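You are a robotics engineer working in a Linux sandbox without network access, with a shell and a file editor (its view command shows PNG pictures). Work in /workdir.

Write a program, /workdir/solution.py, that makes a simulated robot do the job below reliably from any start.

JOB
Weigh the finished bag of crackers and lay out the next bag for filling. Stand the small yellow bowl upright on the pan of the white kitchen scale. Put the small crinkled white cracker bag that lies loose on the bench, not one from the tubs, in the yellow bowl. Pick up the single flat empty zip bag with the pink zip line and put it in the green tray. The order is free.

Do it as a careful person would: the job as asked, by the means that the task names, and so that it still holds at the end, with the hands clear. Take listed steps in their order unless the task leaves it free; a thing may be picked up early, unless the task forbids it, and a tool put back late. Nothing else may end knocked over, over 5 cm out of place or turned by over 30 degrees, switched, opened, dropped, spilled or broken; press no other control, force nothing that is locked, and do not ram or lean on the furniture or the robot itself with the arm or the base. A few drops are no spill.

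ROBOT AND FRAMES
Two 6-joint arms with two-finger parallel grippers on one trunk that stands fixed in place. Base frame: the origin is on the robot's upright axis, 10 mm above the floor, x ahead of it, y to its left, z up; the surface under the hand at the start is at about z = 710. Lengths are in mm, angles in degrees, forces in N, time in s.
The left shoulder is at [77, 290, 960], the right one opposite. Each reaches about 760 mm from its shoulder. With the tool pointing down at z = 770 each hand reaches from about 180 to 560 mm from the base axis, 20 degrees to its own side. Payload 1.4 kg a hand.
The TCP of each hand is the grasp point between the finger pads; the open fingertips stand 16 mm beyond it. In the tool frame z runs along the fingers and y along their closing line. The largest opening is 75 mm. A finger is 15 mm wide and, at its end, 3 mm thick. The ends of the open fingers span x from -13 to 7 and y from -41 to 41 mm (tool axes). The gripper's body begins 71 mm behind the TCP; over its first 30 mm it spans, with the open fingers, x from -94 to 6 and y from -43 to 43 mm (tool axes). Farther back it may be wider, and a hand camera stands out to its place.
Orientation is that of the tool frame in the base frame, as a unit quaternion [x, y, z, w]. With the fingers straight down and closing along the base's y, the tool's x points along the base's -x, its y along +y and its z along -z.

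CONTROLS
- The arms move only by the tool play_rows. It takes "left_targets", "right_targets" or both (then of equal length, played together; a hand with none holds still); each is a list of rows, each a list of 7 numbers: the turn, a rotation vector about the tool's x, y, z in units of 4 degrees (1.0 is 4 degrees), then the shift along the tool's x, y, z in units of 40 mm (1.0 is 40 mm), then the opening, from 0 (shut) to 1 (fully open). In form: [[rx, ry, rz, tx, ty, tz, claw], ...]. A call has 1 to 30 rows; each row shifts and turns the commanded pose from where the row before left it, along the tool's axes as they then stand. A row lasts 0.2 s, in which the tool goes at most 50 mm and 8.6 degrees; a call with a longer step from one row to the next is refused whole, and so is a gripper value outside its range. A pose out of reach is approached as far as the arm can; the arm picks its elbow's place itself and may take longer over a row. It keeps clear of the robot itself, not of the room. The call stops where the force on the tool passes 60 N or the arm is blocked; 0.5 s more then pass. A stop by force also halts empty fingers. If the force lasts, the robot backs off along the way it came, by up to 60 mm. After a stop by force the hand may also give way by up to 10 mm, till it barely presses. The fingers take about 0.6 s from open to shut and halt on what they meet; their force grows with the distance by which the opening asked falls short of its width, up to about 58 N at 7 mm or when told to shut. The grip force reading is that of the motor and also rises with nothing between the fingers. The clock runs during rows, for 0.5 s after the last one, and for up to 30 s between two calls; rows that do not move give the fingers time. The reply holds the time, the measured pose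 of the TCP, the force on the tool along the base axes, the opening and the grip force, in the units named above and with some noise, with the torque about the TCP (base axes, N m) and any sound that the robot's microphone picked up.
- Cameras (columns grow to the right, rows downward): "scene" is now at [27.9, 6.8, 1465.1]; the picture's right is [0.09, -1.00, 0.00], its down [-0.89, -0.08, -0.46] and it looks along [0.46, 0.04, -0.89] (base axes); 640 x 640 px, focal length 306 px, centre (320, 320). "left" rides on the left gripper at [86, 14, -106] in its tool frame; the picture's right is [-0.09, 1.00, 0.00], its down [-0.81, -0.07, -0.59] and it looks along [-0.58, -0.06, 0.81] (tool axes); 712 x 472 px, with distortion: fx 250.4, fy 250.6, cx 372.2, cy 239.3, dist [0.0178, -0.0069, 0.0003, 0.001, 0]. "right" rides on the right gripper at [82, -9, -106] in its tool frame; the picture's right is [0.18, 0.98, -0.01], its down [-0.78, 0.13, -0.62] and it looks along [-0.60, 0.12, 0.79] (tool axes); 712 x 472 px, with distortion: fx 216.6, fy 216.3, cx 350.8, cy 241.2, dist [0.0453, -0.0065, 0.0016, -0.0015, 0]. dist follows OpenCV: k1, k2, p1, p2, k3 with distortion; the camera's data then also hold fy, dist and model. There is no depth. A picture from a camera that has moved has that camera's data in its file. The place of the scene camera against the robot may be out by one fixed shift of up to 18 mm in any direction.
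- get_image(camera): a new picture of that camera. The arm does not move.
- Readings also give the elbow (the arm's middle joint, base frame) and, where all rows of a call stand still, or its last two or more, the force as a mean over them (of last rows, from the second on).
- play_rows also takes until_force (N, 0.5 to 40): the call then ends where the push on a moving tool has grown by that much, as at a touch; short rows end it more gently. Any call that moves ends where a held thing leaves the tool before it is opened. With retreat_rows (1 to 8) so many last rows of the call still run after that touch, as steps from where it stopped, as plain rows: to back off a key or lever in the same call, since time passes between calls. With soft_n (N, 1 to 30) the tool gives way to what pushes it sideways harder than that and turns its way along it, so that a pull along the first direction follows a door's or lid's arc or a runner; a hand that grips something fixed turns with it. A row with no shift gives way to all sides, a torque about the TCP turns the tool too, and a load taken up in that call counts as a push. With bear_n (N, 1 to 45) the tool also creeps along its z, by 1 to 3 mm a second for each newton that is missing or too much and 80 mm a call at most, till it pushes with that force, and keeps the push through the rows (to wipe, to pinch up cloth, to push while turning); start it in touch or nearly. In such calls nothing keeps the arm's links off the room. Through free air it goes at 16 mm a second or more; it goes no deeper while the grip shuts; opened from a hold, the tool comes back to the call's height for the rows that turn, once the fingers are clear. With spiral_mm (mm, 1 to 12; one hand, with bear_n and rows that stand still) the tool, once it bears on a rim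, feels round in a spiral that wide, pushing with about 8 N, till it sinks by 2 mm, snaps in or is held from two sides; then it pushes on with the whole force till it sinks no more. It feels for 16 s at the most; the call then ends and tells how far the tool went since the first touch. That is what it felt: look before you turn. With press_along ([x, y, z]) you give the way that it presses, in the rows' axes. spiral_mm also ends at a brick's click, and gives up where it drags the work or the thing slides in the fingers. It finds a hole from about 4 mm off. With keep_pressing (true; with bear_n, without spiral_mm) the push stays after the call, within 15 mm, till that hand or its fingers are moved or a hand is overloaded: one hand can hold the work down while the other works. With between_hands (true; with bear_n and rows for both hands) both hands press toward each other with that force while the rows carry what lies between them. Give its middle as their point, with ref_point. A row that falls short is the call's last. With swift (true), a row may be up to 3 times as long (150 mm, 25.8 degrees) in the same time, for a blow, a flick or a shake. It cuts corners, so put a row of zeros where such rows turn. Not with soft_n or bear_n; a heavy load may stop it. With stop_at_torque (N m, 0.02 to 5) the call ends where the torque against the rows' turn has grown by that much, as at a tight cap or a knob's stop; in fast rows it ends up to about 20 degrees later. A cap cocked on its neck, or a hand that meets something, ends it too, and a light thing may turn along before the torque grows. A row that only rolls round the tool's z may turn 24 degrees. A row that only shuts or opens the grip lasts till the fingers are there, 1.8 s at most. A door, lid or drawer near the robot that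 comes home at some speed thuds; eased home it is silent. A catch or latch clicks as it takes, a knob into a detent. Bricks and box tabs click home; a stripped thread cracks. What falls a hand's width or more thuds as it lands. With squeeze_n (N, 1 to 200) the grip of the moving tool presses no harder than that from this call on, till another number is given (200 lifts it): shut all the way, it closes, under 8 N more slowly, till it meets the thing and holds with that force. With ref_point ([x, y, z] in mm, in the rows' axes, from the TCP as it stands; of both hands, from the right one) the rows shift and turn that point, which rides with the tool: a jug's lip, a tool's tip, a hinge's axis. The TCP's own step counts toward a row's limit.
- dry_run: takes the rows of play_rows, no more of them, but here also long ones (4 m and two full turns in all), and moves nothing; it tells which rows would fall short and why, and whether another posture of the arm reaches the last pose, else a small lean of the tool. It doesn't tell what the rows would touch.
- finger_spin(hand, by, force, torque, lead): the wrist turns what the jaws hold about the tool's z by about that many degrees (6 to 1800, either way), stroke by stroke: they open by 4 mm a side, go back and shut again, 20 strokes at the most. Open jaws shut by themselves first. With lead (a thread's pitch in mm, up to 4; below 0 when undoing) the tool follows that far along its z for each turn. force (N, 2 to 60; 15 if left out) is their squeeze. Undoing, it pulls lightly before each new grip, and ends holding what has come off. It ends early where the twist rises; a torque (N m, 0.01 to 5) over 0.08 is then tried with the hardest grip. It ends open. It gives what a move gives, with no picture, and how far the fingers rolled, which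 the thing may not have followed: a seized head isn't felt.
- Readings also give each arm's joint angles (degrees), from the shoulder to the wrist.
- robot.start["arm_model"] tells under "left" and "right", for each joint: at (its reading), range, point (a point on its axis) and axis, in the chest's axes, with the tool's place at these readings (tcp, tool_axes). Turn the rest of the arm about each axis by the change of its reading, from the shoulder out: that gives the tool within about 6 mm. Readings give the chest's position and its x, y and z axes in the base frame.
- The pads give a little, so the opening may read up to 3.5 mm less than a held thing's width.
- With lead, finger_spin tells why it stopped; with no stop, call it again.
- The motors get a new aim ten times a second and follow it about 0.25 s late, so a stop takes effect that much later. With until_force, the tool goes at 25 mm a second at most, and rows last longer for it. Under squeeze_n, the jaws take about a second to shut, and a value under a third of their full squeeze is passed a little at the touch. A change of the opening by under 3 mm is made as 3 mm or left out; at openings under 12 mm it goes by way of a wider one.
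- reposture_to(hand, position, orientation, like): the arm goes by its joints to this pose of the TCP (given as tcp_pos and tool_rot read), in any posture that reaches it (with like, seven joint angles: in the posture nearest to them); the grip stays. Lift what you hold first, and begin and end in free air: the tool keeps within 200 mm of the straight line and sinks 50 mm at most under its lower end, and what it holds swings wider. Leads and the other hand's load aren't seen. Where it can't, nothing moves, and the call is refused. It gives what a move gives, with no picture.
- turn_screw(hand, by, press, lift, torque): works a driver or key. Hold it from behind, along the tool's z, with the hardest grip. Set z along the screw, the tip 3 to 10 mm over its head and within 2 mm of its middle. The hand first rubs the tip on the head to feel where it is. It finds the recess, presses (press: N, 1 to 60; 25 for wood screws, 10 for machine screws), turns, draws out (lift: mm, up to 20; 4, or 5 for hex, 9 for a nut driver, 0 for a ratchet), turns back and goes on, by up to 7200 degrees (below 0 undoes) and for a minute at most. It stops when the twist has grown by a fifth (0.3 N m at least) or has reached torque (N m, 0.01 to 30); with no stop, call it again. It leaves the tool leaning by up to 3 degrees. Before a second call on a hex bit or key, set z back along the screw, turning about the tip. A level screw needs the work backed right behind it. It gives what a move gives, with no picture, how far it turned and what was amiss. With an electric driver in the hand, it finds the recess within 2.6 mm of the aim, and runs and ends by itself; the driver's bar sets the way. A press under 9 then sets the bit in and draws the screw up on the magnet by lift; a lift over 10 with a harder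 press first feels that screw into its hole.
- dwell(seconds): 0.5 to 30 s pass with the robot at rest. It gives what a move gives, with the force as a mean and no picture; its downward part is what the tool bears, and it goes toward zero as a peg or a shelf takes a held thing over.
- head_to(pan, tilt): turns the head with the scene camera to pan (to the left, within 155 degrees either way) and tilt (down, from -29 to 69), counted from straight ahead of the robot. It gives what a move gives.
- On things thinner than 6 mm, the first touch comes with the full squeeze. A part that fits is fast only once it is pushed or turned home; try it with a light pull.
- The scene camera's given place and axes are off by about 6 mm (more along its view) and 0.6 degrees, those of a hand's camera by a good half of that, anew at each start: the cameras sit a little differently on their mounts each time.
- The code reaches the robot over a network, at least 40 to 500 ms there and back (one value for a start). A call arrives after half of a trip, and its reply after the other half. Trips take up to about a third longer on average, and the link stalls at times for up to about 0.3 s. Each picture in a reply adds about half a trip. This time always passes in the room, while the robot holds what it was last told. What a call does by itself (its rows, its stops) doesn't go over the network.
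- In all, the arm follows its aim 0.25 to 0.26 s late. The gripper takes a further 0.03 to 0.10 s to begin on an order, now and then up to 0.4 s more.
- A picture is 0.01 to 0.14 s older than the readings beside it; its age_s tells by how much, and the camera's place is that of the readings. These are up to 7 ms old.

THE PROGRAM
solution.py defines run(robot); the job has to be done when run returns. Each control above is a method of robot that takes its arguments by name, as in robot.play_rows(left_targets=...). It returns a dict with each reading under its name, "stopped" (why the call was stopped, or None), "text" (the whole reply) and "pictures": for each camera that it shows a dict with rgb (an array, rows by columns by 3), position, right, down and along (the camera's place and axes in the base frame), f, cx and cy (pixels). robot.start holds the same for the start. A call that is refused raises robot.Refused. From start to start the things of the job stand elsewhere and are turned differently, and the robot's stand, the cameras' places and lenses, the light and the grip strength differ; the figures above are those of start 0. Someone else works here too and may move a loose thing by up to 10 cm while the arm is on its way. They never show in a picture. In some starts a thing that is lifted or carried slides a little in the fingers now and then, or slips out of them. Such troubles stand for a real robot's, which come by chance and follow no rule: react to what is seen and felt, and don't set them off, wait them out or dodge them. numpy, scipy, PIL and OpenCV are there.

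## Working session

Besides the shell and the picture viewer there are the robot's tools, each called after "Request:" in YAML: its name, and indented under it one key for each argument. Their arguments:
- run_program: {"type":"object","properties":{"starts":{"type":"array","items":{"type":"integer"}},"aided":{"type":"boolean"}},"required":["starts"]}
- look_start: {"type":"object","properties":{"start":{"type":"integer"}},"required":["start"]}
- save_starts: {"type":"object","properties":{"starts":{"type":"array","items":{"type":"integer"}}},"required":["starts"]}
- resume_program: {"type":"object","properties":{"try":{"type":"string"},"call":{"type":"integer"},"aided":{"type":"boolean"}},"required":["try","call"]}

Start 0 reads:
time: 0.0
left_tcp_pos: [306.8, 127.6, 949.7]
left_tool_rot: [0.001, 1.0, -0.003, -0.001]
left_wrist_force: [0.9, -0.5, -0.4]
left_ft_torque: [0.02, 0.02, 0.01]
left_finger_gap: 74.9
left_grasp_force: 0.0
left_joint angles: [30.4, 14.7, 0.0, 94.9, 70.3, 89.6, 30.3]
left_elbow: [135.0, 255.9, 1215.3]
right_tcp_pos: [312.8, -109.1, 981.3]
right_tool_rot: [-0.003, 1.0, -0.003, -0.006]
right_wrist_force: [-0.2, -1.3, -0.1]
right_ft_torque: [0.05, -0.01, 0.02]
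right_finger_gap: 74.9
right_grasp_force: 0.1
right_joint angles: [32.7, 18.6, 0.0, 82.7, 79.5, 89.9, 32.5]
right_elbow: [148.0, -244.1, 1210.2]
chest position: [0.0, -0.1, 960.0]
chest axes: [[1.0, 0.0, 0.0], [0.0, 1.0, 0.0], [0.0, 0.0, 1.0]]
head pan, tilt: [5.2, 62.8]
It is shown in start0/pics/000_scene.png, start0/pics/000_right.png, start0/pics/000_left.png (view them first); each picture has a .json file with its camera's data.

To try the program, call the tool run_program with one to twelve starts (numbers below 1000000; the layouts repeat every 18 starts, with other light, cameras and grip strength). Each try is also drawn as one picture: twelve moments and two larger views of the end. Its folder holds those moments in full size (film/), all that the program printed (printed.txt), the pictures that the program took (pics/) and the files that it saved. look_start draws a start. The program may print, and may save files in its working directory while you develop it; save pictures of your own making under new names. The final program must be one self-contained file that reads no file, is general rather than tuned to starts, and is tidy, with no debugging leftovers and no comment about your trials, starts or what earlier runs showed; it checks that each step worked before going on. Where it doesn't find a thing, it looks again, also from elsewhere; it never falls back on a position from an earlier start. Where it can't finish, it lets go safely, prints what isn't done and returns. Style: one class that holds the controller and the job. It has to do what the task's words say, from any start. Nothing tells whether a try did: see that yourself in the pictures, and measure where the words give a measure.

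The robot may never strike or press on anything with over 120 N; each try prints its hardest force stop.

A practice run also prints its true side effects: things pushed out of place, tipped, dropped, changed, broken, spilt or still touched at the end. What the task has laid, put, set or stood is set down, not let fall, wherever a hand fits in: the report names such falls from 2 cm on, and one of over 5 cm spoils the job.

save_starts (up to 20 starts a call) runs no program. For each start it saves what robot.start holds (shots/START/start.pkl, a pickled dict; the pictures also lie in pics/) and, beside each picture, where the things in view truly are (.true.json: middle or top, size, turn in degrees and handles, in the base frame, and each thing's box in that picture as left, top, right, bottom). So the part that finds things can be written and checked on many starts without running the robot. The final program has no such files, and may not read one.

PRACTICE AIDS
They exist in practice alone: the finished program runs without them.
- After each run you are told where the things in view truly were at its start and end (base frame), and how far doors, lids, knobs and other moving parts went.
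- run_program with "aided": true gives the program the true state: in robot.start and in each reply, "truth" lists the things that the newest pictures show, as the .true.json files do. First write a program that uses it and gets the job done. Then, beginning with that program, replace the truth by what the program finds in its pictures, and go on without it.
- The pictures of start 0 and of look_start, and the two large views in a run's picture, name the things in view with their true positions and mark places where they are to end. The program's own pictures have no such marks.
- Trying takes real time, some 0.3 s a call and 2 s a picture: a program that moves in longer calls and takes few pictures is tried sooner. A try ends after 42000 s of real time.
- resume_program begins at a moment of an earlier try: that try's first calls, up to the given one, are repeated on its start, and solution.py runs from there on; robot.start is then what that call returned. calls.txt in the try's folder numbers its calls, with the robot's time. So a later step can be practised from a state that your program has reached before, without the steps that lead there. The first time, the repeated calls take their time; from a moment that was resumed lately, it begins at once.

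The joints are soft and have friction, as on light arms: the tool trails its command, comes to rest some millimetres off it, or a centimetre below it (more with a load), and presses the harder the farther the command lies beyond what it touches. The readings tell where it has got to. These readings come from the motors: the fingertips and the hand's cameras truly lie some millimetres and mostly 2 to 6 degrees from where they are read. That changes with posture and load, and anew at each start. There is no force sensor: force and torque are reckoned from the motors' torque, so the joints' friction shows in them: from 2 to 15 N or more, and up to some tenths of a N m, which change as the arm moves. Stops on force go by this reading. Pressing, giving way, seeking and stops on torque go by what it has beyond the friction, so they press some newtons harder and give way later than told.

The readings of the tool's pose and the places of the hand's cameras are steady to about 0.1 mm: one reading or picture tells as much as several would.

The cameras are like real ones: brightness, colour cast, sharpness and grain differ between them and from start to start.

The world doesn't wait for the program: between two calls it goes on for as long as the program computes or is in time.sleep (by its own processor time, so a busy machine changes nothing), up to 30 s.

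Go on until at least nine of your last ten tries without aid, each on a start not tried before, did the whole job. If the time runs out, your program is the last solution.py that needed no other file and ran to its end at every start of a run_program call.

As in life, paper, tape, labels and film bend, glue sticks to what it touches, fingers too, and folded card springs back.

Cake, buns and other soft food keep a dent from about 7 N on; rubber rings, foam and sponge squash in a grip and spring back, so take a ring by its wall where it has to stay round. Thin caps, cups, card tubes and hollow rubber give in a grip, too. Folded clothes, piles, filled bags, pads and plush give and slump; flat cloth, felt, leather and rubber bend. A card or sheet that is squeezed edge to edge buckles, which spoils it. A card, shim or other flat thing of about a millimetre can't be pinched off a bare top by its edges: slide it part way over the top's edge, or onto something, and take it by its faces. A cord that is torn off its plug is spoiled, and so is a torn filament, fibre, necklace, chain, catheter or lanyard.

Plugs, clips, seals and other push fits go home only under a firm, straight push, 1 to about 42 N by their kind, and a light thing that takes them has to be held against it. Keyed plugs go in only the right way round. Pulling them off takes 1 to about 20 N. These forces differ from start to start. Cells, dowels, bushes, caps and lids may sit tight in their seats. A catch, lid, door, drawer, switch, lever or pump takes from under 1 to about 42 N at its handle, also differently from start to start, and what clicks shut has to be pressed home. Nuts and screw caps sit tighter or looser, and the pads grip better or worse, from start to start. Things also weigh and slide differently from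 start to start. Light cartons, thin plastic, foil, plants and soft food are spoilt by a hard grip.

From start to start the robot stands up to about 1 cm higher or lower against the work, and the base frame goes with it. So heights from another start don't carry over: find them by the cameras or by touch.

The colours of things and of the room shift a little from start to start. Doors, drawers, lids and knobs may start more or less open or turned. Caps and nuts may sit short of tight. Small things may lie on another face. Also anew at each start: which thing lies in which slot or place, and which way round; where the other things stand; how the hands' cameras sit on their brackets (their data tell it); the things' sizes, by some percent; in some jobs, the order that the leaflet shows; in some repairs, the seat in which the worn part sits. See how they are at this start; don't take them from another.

```bash
cd /workdir; ls -laR . | head -50; cat start0/pics/*.json; nproc; free -g; python3 -c "import cv2, scipy, numpy; print(cv2.__version__, scipy.__version__, numpy.__version__)"; pip list 2>/dev/null
```

```text
.:
total 16
drwxr-xr-x  4 agent agent 4096 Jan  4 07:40 .
drwxr-xr-x 22 root  root  4096 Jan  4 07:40 ..
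drwxr-xr-x  2 agent agent 4096 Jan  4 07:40 pics
drwxr-xr-x  3 agent agent 4096 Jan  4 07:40 start0

./pics:
total 8
drwxr-xr-x 2 agent agent 4096 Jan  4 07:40 .
drwxr-xr-x 4 agent agent 4096 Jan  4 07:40 ..

./start0:
total 12
drwxr-xr-x 3 agent agent 4096 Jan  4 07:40 .
drwxr-xr-x 4 agent agent 4096 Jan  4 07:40 ..
drwxr-xr-x 2 agent agent 4096 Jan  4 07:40 pics

./start0/pics:
total 1520
drwxr-xr-x 2 agent agent   4096 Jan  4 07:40 .
drwxr-xr-x 3 agent agent   4096 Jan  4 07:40 ..
-rw-r--r-- 1 agent agent    274 Jan  1  1970 000_left.json
-rw-r--r-- 1 agent agent 457147 Jan  1  1970 000_left.png
-rw-r--r-- 1 agent agent    274 Jan  1  1970 000_right.json
-rw-r--r-- 1 agent agent 442972 Jan  1  1970 000_right.png
-rw-r--r-- 1 agent agent    193 Jan  1  1970 000_scene.json
-rw-r--r-- 1 agent agent 628859 Jan  1  1970 000_scene.png
{"position": [222.3, 141.5, 1056.6], "right": [0.0908, 0.9958, -0.0119], "down": [0.808, -0.0666, 0.5855], "along": [0.5822, -0.0628, -0.8106], "f": 250.4, "cx": 372.2, "cy": 239.3, "fy": 250.6, "dist": [0.0178, -0.0069, 0.0003, 0.001, 0], "model": "radial", "age_s": 0.025}{"position": [232.9, -118.5, 1088.4], "right": [-0.1799, 0.9837, 0.0076], "down": [0.7841, 0.1388, 0.605], "along": [0.594, 0.1147, -0.7962], "f": 216.6, "cx": 350.8, "cy": 241.2, "fy": 216.3, "dist": [0.0453, -0.0065, 0.0016, -0.0015, 0], "model": "radial", "age_s": 0.029}{"position": [27.9, 6.8, 1465.1], "right": [0.0913, -0.9958, 0.0], "down": [-0.8857, -0.0812, -0.4571], "along": [0.4551, 0.0417, -0.8894], "f": 306.4, "cx": 320.0, "cy": 320.0, "age_s": 0.053}2
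               total        used        free      shared  buff/cache   available
Mem:               3           0           3           0           0           3
Swap:              0           0           0
4.12.0 1.16.1 2.3.5
```

View /workdir/start0/pics/000_scene.png

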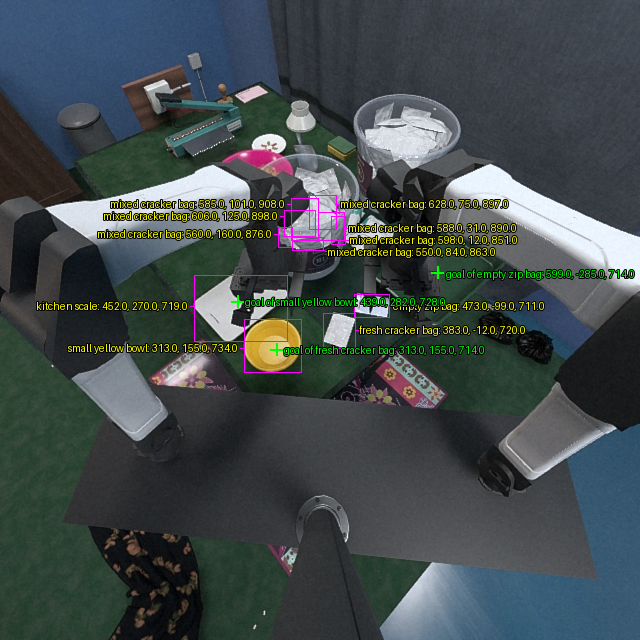

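View /workdir/start0/pics/000_right.png

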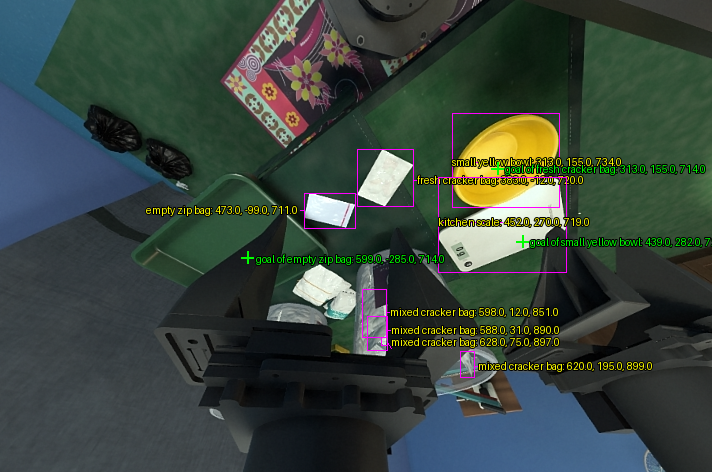

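View /workdir/start0/pics/000_left.png

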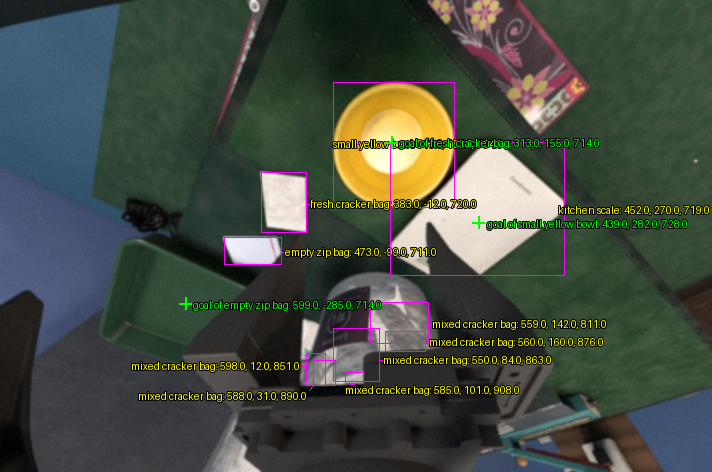

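Request:
save_starts:
  starts: [0,1,2,3,4,5,6,7,8,9,10,11,12,13,14,15,16,17]

```text
shots/0: start.pkl, pics/000_scene.true.json, pics/000_right.true.json, pics/000_left.true.json
shots/1: start.pkl, pics/000_scene.true.json, pics/000_right.true.json, pics/000_left.true.json
shots/2: start.pkl, pics/000_scene.true.json, pics/000_right.true.json, pics/000_left.true.json
shots/3: start.pkl, pics/000_scene.true.json, pics/000_right.true.json, pics/000_left.true.json
shots/4: start.pkl, pics/000_scene.true.json, pics/000_right.true.json, pics/000_left.true.json
shots/5: start.pkl, pics/000_scene.true.json, pics/000_right.true.json, pics/000_left.true.json
shots/6: start.pkl, pics/000_scene.true.json, pics/000_right.true.json, pics/000_left.true.json
shots/7: start.pkl, pics/000_scene.true.json, pics/000_right.true.json, pics/000_left.true.json
shots/8: start.pkl, pics/000_scene.true.json, pics/000_right.true.json, pics/000_left.true.json
shots/9: start.pkl, pics/000_scene.true.json, pics/000_right.true.json, pics/000_left.true.json
shots/10: start.pkl, pics/000_scene.true.json, pics/000_right.true.json, pics/000_left.true.json
shots/11: start.pkl, pics/000_scene.true.json, pics/000_right.true.json, pics/000_left.true.json
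shots/12: start.pkl, pics/000_scene.true.json, pics/000_right.true.json, pics/000_left.true.json
shots/13: start.pkl, pics/000_scene.true.json, pics/000_right.true.json, pics/000_left.true.json
shots/14: start.pkl, pics/000_scene.true.json, pics/000_right.true.json, pics/000_left.true.json
shots/15: start.pkl, pics/000_scene.true.json, pics/000_right.true.json, pics/000_left.true.json
shots/16: start.pkl, pics/000_scene.true.json, pics/000_right.true.json, pics/000_left.true.json
shots/17: start.pkl, pics/000_scene.true.json, pics/000_right.true.json, pics/000_left.true.json
```

Request:
look_start:
  start: 1

```text
time: 0.0
left_tcp_pos: [354.5, 177.8, 961.6]
left_tool_rot: [0.001, 1.0, 0.0, 0.006]
left_wrist_force: [-0.8, -0.2, 0.6]
left_ft_torque: [-0.03, 0.05, 0.03]
left_finger_gap: 75.0
left_grasp_force: 0.0
left_joint angles: [20.0, 18.7, 0.0, 86.8, 73.8, 90.2, 19.9]
left_elbow: [158.1, 264.1, 1210.2]
right_tcp_pos: [298.3, -148.3, 1001.4]
right_tool_rot: [0.0, 1.0, 0.002, -0.002]
right_wrist_force: [-0.1, -0.2, -1.7]
right_ft_torque: [0.0, 0.01, -0.02]
right_finger_gap: 75.0
right_grasp_force: 0.1
right_joint angles: [28.1, 10.8, 0.0, 87.9, 81.4, 89.7, 28.1]
right_elbow: [121.0, -267.0, 1218.9]
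chest position: [0.0, 0.0, 960.1]
chest axes: [[1.0, 0.0003, 0.0], [-0.0003, 1.0, 0.0], [0.0, 0.0, 1.0]]
head pan, tilt: [5.0, 61.3]
pictures: runs/002_start1/pics/000_scene.png, runs/002_start1/pics/000_right.png, runs/002_start1/pics/000_left.png
```

```bash
cd /workdir; cat shots/0/pics/000_scene.true.json; echo; echo; cat shots/0/pics/000_right.true.json; echo; python3 -c "
import pickle
d=pickle.load(open('shots/0/start.pkl','rb'))
for k,v in d.items():
    if k=='pictures':
        for c,p in v.items(): print(c,{a:(b.shape if a=='rgb' else b) for a,b in p.items()})
    else: print(k,':',v)
"
```

```text
{"time_s": 0.0, "things": [{"name": "small yellow bowl", "centre": [313.0, 155.0, 734.0], "size": [142.0, 142.0, 48.0], "yaw": 42.0, "tilt": 0, "foot_top_z": [710.0, 758.0], "box": [244, 319, 301, 372]}, {"name": "kitchen scale pan", "top": [439.0, 282.0, 728.0], "size": [146.0, 140.0], "yaw": 49.0}, {"name": "fresh cracker bag", "centre": [383.0, -12.0, 720.0], "size": [62.0, 92.0, 20.0], "yaw": -104.0, "tilt": 0, "foot_top_z": [710.0, 730.0], "box": [323, 313, 355, 348]}, {"name": "weighing bowl", "top": [313.0, 155.0, 714.0], "size": [63.0, 63.0], "yaw": 42.0}, {"name": "empty zip bag", "centre": [473.0, -99.0, 711.0], "corners": [[509.0, -58.0, 711.0], [448.0, -51.0, 711.0], [437.0, -142.0, 711.0], [499.0, -149.0, 711.0]], "top_z": 712.0, "own_corners": [[437.0, -142.0, 711.0], [499.0, -149.0, 711.0], [509.0, -58.0, 711.0], [448.0, -51.0, 711.0]], "lies_open": 1.0, "box": [354, 294, 389, 317]}, {"name": "green tray", "top": [599.0, -285.0, 714.0], "size": [317.0, 217.0], "yaw": 136.0}, {"name": "mixed cracker bag", "centre": [550.0, 84.0, 863.0], "size": [62.0, 92.0, 20.0], "yaw": -85.0, "tilt": 114, "foot_top_z": [812.0, 914.0], "box": [292, 237, 323, 250]},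 {"name": "mixed cracker bag", "centre": [560.0, 160.0, 876.0], "size": [62.0, 92.0, 20.0], "yaw": -121.0, "tilt": 102, "foot_top_z": [826.0, 926.0], "box": [278, 227, 292, 247]}, {"name": "mixed cracker bag", "centre": [585.0, 101.0, 908.0], "size": [62.0, 92.0, 20.0], "yaw": 110.0, "tilt": 45, "foot_top_z": [867.0, 948.0], "box": [291, 198, 318, 240]}, {"name": "mixed cracker bag", "centre": [559.0, 142.0, 811.0], "size": [62.0, 92.0, 20.0], "yaw": -128.0, "tilt": 110, "foot_top_z": [757.0, 865.0]}, {"name": "mixed cracker bag", "centre": [588.0, 31.0, 890.0], "size": [62.0, 92.0, 20.0], "yaw": 16.0, "tilt": 123, "foot_top_z": [843.0, 938.0], "box": [318, 212, 344, 240]}, {"name": "mixed cracker bag", "centre": [606.0, 125.0, 898.0], "size": [62.0, 92.0, 20.0], "yaw": -135.0, "tilt": 21, "foot_top_z": [869.0, 927.0], "box": [284, 210, 315, 236]}, {"name": "kitchen scale", "centre": [452.0, 270.0, 719.0], "size": [170.0, 220.0, 18.0], "yaw": 49.0, "tilt": 0, "foot_top_z": [710.0, 728.0], "box": [194, 275, 287, 341]}, {"name": "mixed cracker bag", "centre": [620.0, 195.0, 899.0], "size": [62.0, 92.0, 20.0], "yaw": -154.0, "tilt": 97, "foot_top_z": [848.0, 949.0]}, {"name": "mixed cracker bag", "centre": [598.0, 12.0, 851.0], "size": [62.0, 92.0, 20.0], "yaw": 154.0, "tilt": 95, "foot_top_z": [803.0, 898.0], "box": [331, 215, 346, 243]}, {"name": "mixed cracker bag", "centre": [628.0, 75.0, 897.0], "size": [62.0, 92.0, 20.0], "yaw": -41.0, "tilt": 7, "foot_top_z": [880.0, 914.0], "box": [309, 195, 336, 228]}]}

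{"time_s": 0.0, "things": [{"name": "small yellow bowl", "centre": [313.0, 155.0, 734.0], "size": [142.0, 142.0, 48.0], "yaw": 42.0, "tilt": 0, "foot_top_z": [710.0, 758.0], "box": [452, 113, 559, 207]}, {"name": "kitchen scale pan", "top": [439.0, 282.0, 728.0], "size": [146.0, 140.0], "yaw": 49.0}, {"name": "fresh cracker bag", "centre": [383.0, -12.0, 720.0], "size": [62.0, 92.0, 20.0], "yaw": -104.0, "tilt": 0, "foot_top_z": [710.0, 730.0], "box": [357, 149, 413, 206]}, {"name": "weighing bowl", "top": [313.0, 155.0, 714.0], "size": [63.0, 63.0], "yaw": 42.0}, {"name": "empty zip bag", "centre": [473.0, -99.0, 711.0], "corners": [[509.0, -58.0, 711.0], [448.0, -51.0, 711.0], [437.0, -142.0, 711.0], [499.0, -149.0, 711.0]], "top_z": 712.0, "own_corners": [[437.0, -142.0, 711.0], [499.0, -149.0, 711.0], [509.0, -58.0, 711.0], [448.0, -51.0, 711.0]], "lies_open": 1.0, "box": [304, 193, 355, 228]}, {"name": "green tray", "top": [599.0, -285.0, 714.0], "size": [317.0, 217.0], "yaw": 136.0}, {"name": "mixed cracker bag", "centre": [550.0, 84.0, 863.0], "size": [62.0, 92.0, 20.0], "yaw": -85.0, "tilt": 114, "foot_top_z": [812.0, 914.0]}, {"name": "mixed cracker bag", "centre": [560.0, 160.0, 876.0], "size": [62.0, 92.0, 20.0], "yaw": -121.0, "tilt": 102, "foot_top_z": [826.0, 926.0]}, {"name": "mixed cracker bag", "centre": [585.0, 101.0, 908.0], "size": [62.0, 92.0, 20.0], "yaw": 110.0, "tilt": 45, "foot_top_z": [867.0, 948.0]}, {"name": "mixed cracker bag", "centre": [559.0, 142.0, 811.0], "size": [62.0, 92.0, 20.0], "yaw": -128.0, "tilt": 110, "foot_top_z": [757.0, 865.0]}, {"name": "mixed cracker bag", "centre": [588.0, 31.0, 890.0], "size": [62.0, 92.0, 20.0], "yaw": 16.0, "tilt": 123, "foot_top_z": [843.0, 938.0], "box": [367, 316, 387, 351]}, {"name": "mixed cracker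 bag", "centre": [606.0, 125.0, 898.0], "size": [62.0, 92.0, 20.0], "yaw": -135.0, "tilt": 21, "foot_top_z": [869.0, 927.0]}, {"name": "kitchen scale", "centre": [452.0, 270.0, 719.0], "size": [170.0, 220.0, 18.0], "yaw": 49.0, "tilt": 0, "foot_top_z": [710.0, 728.0], "box": [438, 177, 566, 272]}, {"name": "mixed cracker bag", "centre": [620.0, 195.0, 899.0], "size": [62.0, 92.0, 20.0], "yaw": -154.0, "tilt": 97, "foot_top_z": [848.0, 949.0], "box": [460, 351, 474, 377]}, {"name": "mixed cracker bag", "centre": [598.0, 12.0, 851.0], "size": [62.0, 92.0, 20.0], "yaw": 154.0, "tilt": 95, "foot_top_z": [803.0, 898.0], "box": [362, 289, 386, 337]}, {"name": "mixed cracker bag", "centre": [628.0, 75.0, 897.0], "size": [62.0, 92.0, 20.0], "yaw": -41.0, "tilt": 7, "foot_top_z": [880.0, 914.0], "box": [381, 337, 387, 345]}]}
stopped : None
text : time: 0.0
left_tcp_pos: [306.8, 127.6, 949.7]
left_tool_rot: [0.001, 1.0, -0.003, -0.001]
left_wrist_force: [0.9, -0.5, -0.4]
left_ft_torque: [0.02, 0.02, 0.01]
left_finger_gap: 74.9
left_grasp_force: 0.0
left_joint angles: [30.4, 14.7, 0.0, 94.9, 70.3, 89.6, 30.3]
left_elbow: [135.0, 255.9, 1215.3]
right_tcp_pos: [312.8, -109.1, 981.3]
right_tool_rot: [-0.003, 1.0, -0.003, -0.006]
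right_wrist_force: [-0.2, -1.3, -0.1]
right_ft_torque: [0.05, -0.01, 0.02]
right_finger_gap: 74.9
right_grasp_force: 0.1
right_joint angles: [32.7, 18.6, 0.0, 82.7, 79.5, 89.9, 32.5]
right_elbow: [148.0, -244.1, 1210.2]
chest position: [0.0, -0.1, 960.0]
chest axes: [[1.0, 0.0, 0.0], [0.0, 1.0, 0.0], [0.0, 0.0, 1.0]]
head pan, tilt: [5.2, 62.8]
time : 0.0
left_tcp_pos : [306.8, 127.6, 949.7]
left_tool_rot : [0.001, 1.0, -0.003, -0.001]
left_wrist_force : [0.9, -0.5, -0.4]
left_ft_torque : [0.02, 0.02, 0.01]
left_finger_gap : 74.9
left_grasp_force : 0.0
left_joint angles : [30.4, 14.7, 0.0, 94.9, 70.3, 89.6, 30.3]
left_elbow : [135.0, 255.9, 1215.3]
right_tcp_pos : [312.8, -109.1, 981.3]
right_tool_rot : [-0.003, 1.0, -0.003, -0.006]
right_wrist_force : [-0.2, -1.3, -0.1]
right_ft_torque : [0.05, -0.01, 0.02]
right_finger_gap : 74.9
right_grasp_force : 0.1
right_joint angles : [32.7, 18.6, 0.0, 82.7, 79.5, 89.9, 32.5]
right_elbow : [148.0, -244.1, 1210.2]
chest position : [0.0, -0.1, 960.0]
chest axes : [[1.0, 0.0, 0.0], [0.0, 1.0, 0.0], [0.0, 0.0, 1.0]]
head pan, tilt : [5.2, 62.8]
scene {'position': array([  27.9,    6.8, 1465.1]), 'right': array([ 0.0913, -0.9958,  0.    ]), 'down': array([-0.8857, -0.0812, -0.4571]), 'along': array([ 0.4551,  0.0417, -0.8894]), 'f': 306.4, 'cx': 320.0, 'cy': 320.0, 'age_s': 0.053, 'rgb': (640, 640, 3)}
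right {'position': array([ 232.9, -118.5, 1088.4]), 'right': array([-0.1799,  0.9837,  0.0076]), 'down': array([0.7841, 0.1388, 0.605 ]), 'along': array([ 0.594 ,  0.1147, -0.7962]), 'f': 216.6, 'cx': 350.8, 'cy': 241.2, 'fy': 216.3, 'dist': array([ 0.0453, -0.0065,  0.0016, -0.0015,  0.    ]), 'model': 'radial', 'age_s': 0.029, 'rgb': (472, 712, 3)}
left {'position': array([ 222.3,  141.5, 1056.6]), 'right': array([ 0.0908,  0.9958, -0.0119]), 'down': array([ 0.808 , -0.0666,  0.5855]), 'along': array([ 0.5822, -0.0628, -0.8106]), 'f': 250.4, 'cx': 372.2, 'cy': 239.3, 'fy': 250.6, 'dist': array([ 0.0178, -0.0069,  0.0003,  0.001 ,  0.    ]), 'model': 'radial', 'age_s': 0.025, 'rgb': (472, 712, 3)}
arm_model : {'left': {'at': [30.42, 14.66, 0.0, 94.91, 70.33, 89.57, 30.34], 'range': [[-148.0, 173.0], [-88.0, 118.0], [0.0, 0.0], [2.0, 175.0], [-88.0, 88.0], [2.0, 178.0], [-118.0, 118.0]], 'point': [[60.0, 300.0, -40.9], [77.2, 289.9, 0.0], [77.2, 289.9, 0.0], [134.9, 256.0, 255.4], [351.3, 128.9, 229.9], [385.5, 108.9, 156.0], [351.3, 128.6, 120.6]], 'axis': [[0.0, 0.0, -1.0], [0.5064, 0.8623, 0.0], [0.0, 0.0, 0.0], [0.5064, 0.8623, 0.0], [0.5064, 0.8623, 0.0], [0.8623, -0.5064, 0.0019], [0.0022, 0.0074, 1.0]], 'slides': [False, False, False, False, False, False, False], 'tcp': [307.0, 127.7, -10.3], 'tool_axes': [[-1.0, 0.0014, 0.0021], [0.0014, 1.0, -0.0074], [-0.0022, -0.0074, -1.0]]}, 'right': {'at': [32.74, 18.59, 0.0, 82.72, 79.46, 89.92, 32.46], 'range': [[-148.0, 173.0], [-88.0, 118.0], [0.0, 0.0], [2.0, 175.0], [-88.0, 88.0], [2.0, 178.0], [-118.0, 118.0]], 'point': [[60.0, -300.0, -40.9], [76.8, -289.2, 0.0], [76.8, -289.2, 0.0], [147.6, -243.6, 250.2], [359.6, -107.4, 261.0], [392.0, -86.5, 186.5], [358.3, -108.1, 151.7]], 'axis': [[0.0, 0.0, 1.0], [-0.5408, 0.8411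, 0.0], [0.0, 0.0, 0.0], [-0.5408, 0.8411, 0.0], [-0.5408, 0.8411, 0.0], [-0.8411, -0.5408, 0.0134], [-0.0121, -0.006, -0.9999]], 'slides': [False, False, False, False, False, False, False], 'tcp': [312.8, -109.1, 21.3], 'tool_axes': [[-0.9999, -0.0048, 0.0121], [-0.0048, 1.0, -0.006], [-0.0121, -0.006, -0.9999]]}}
```

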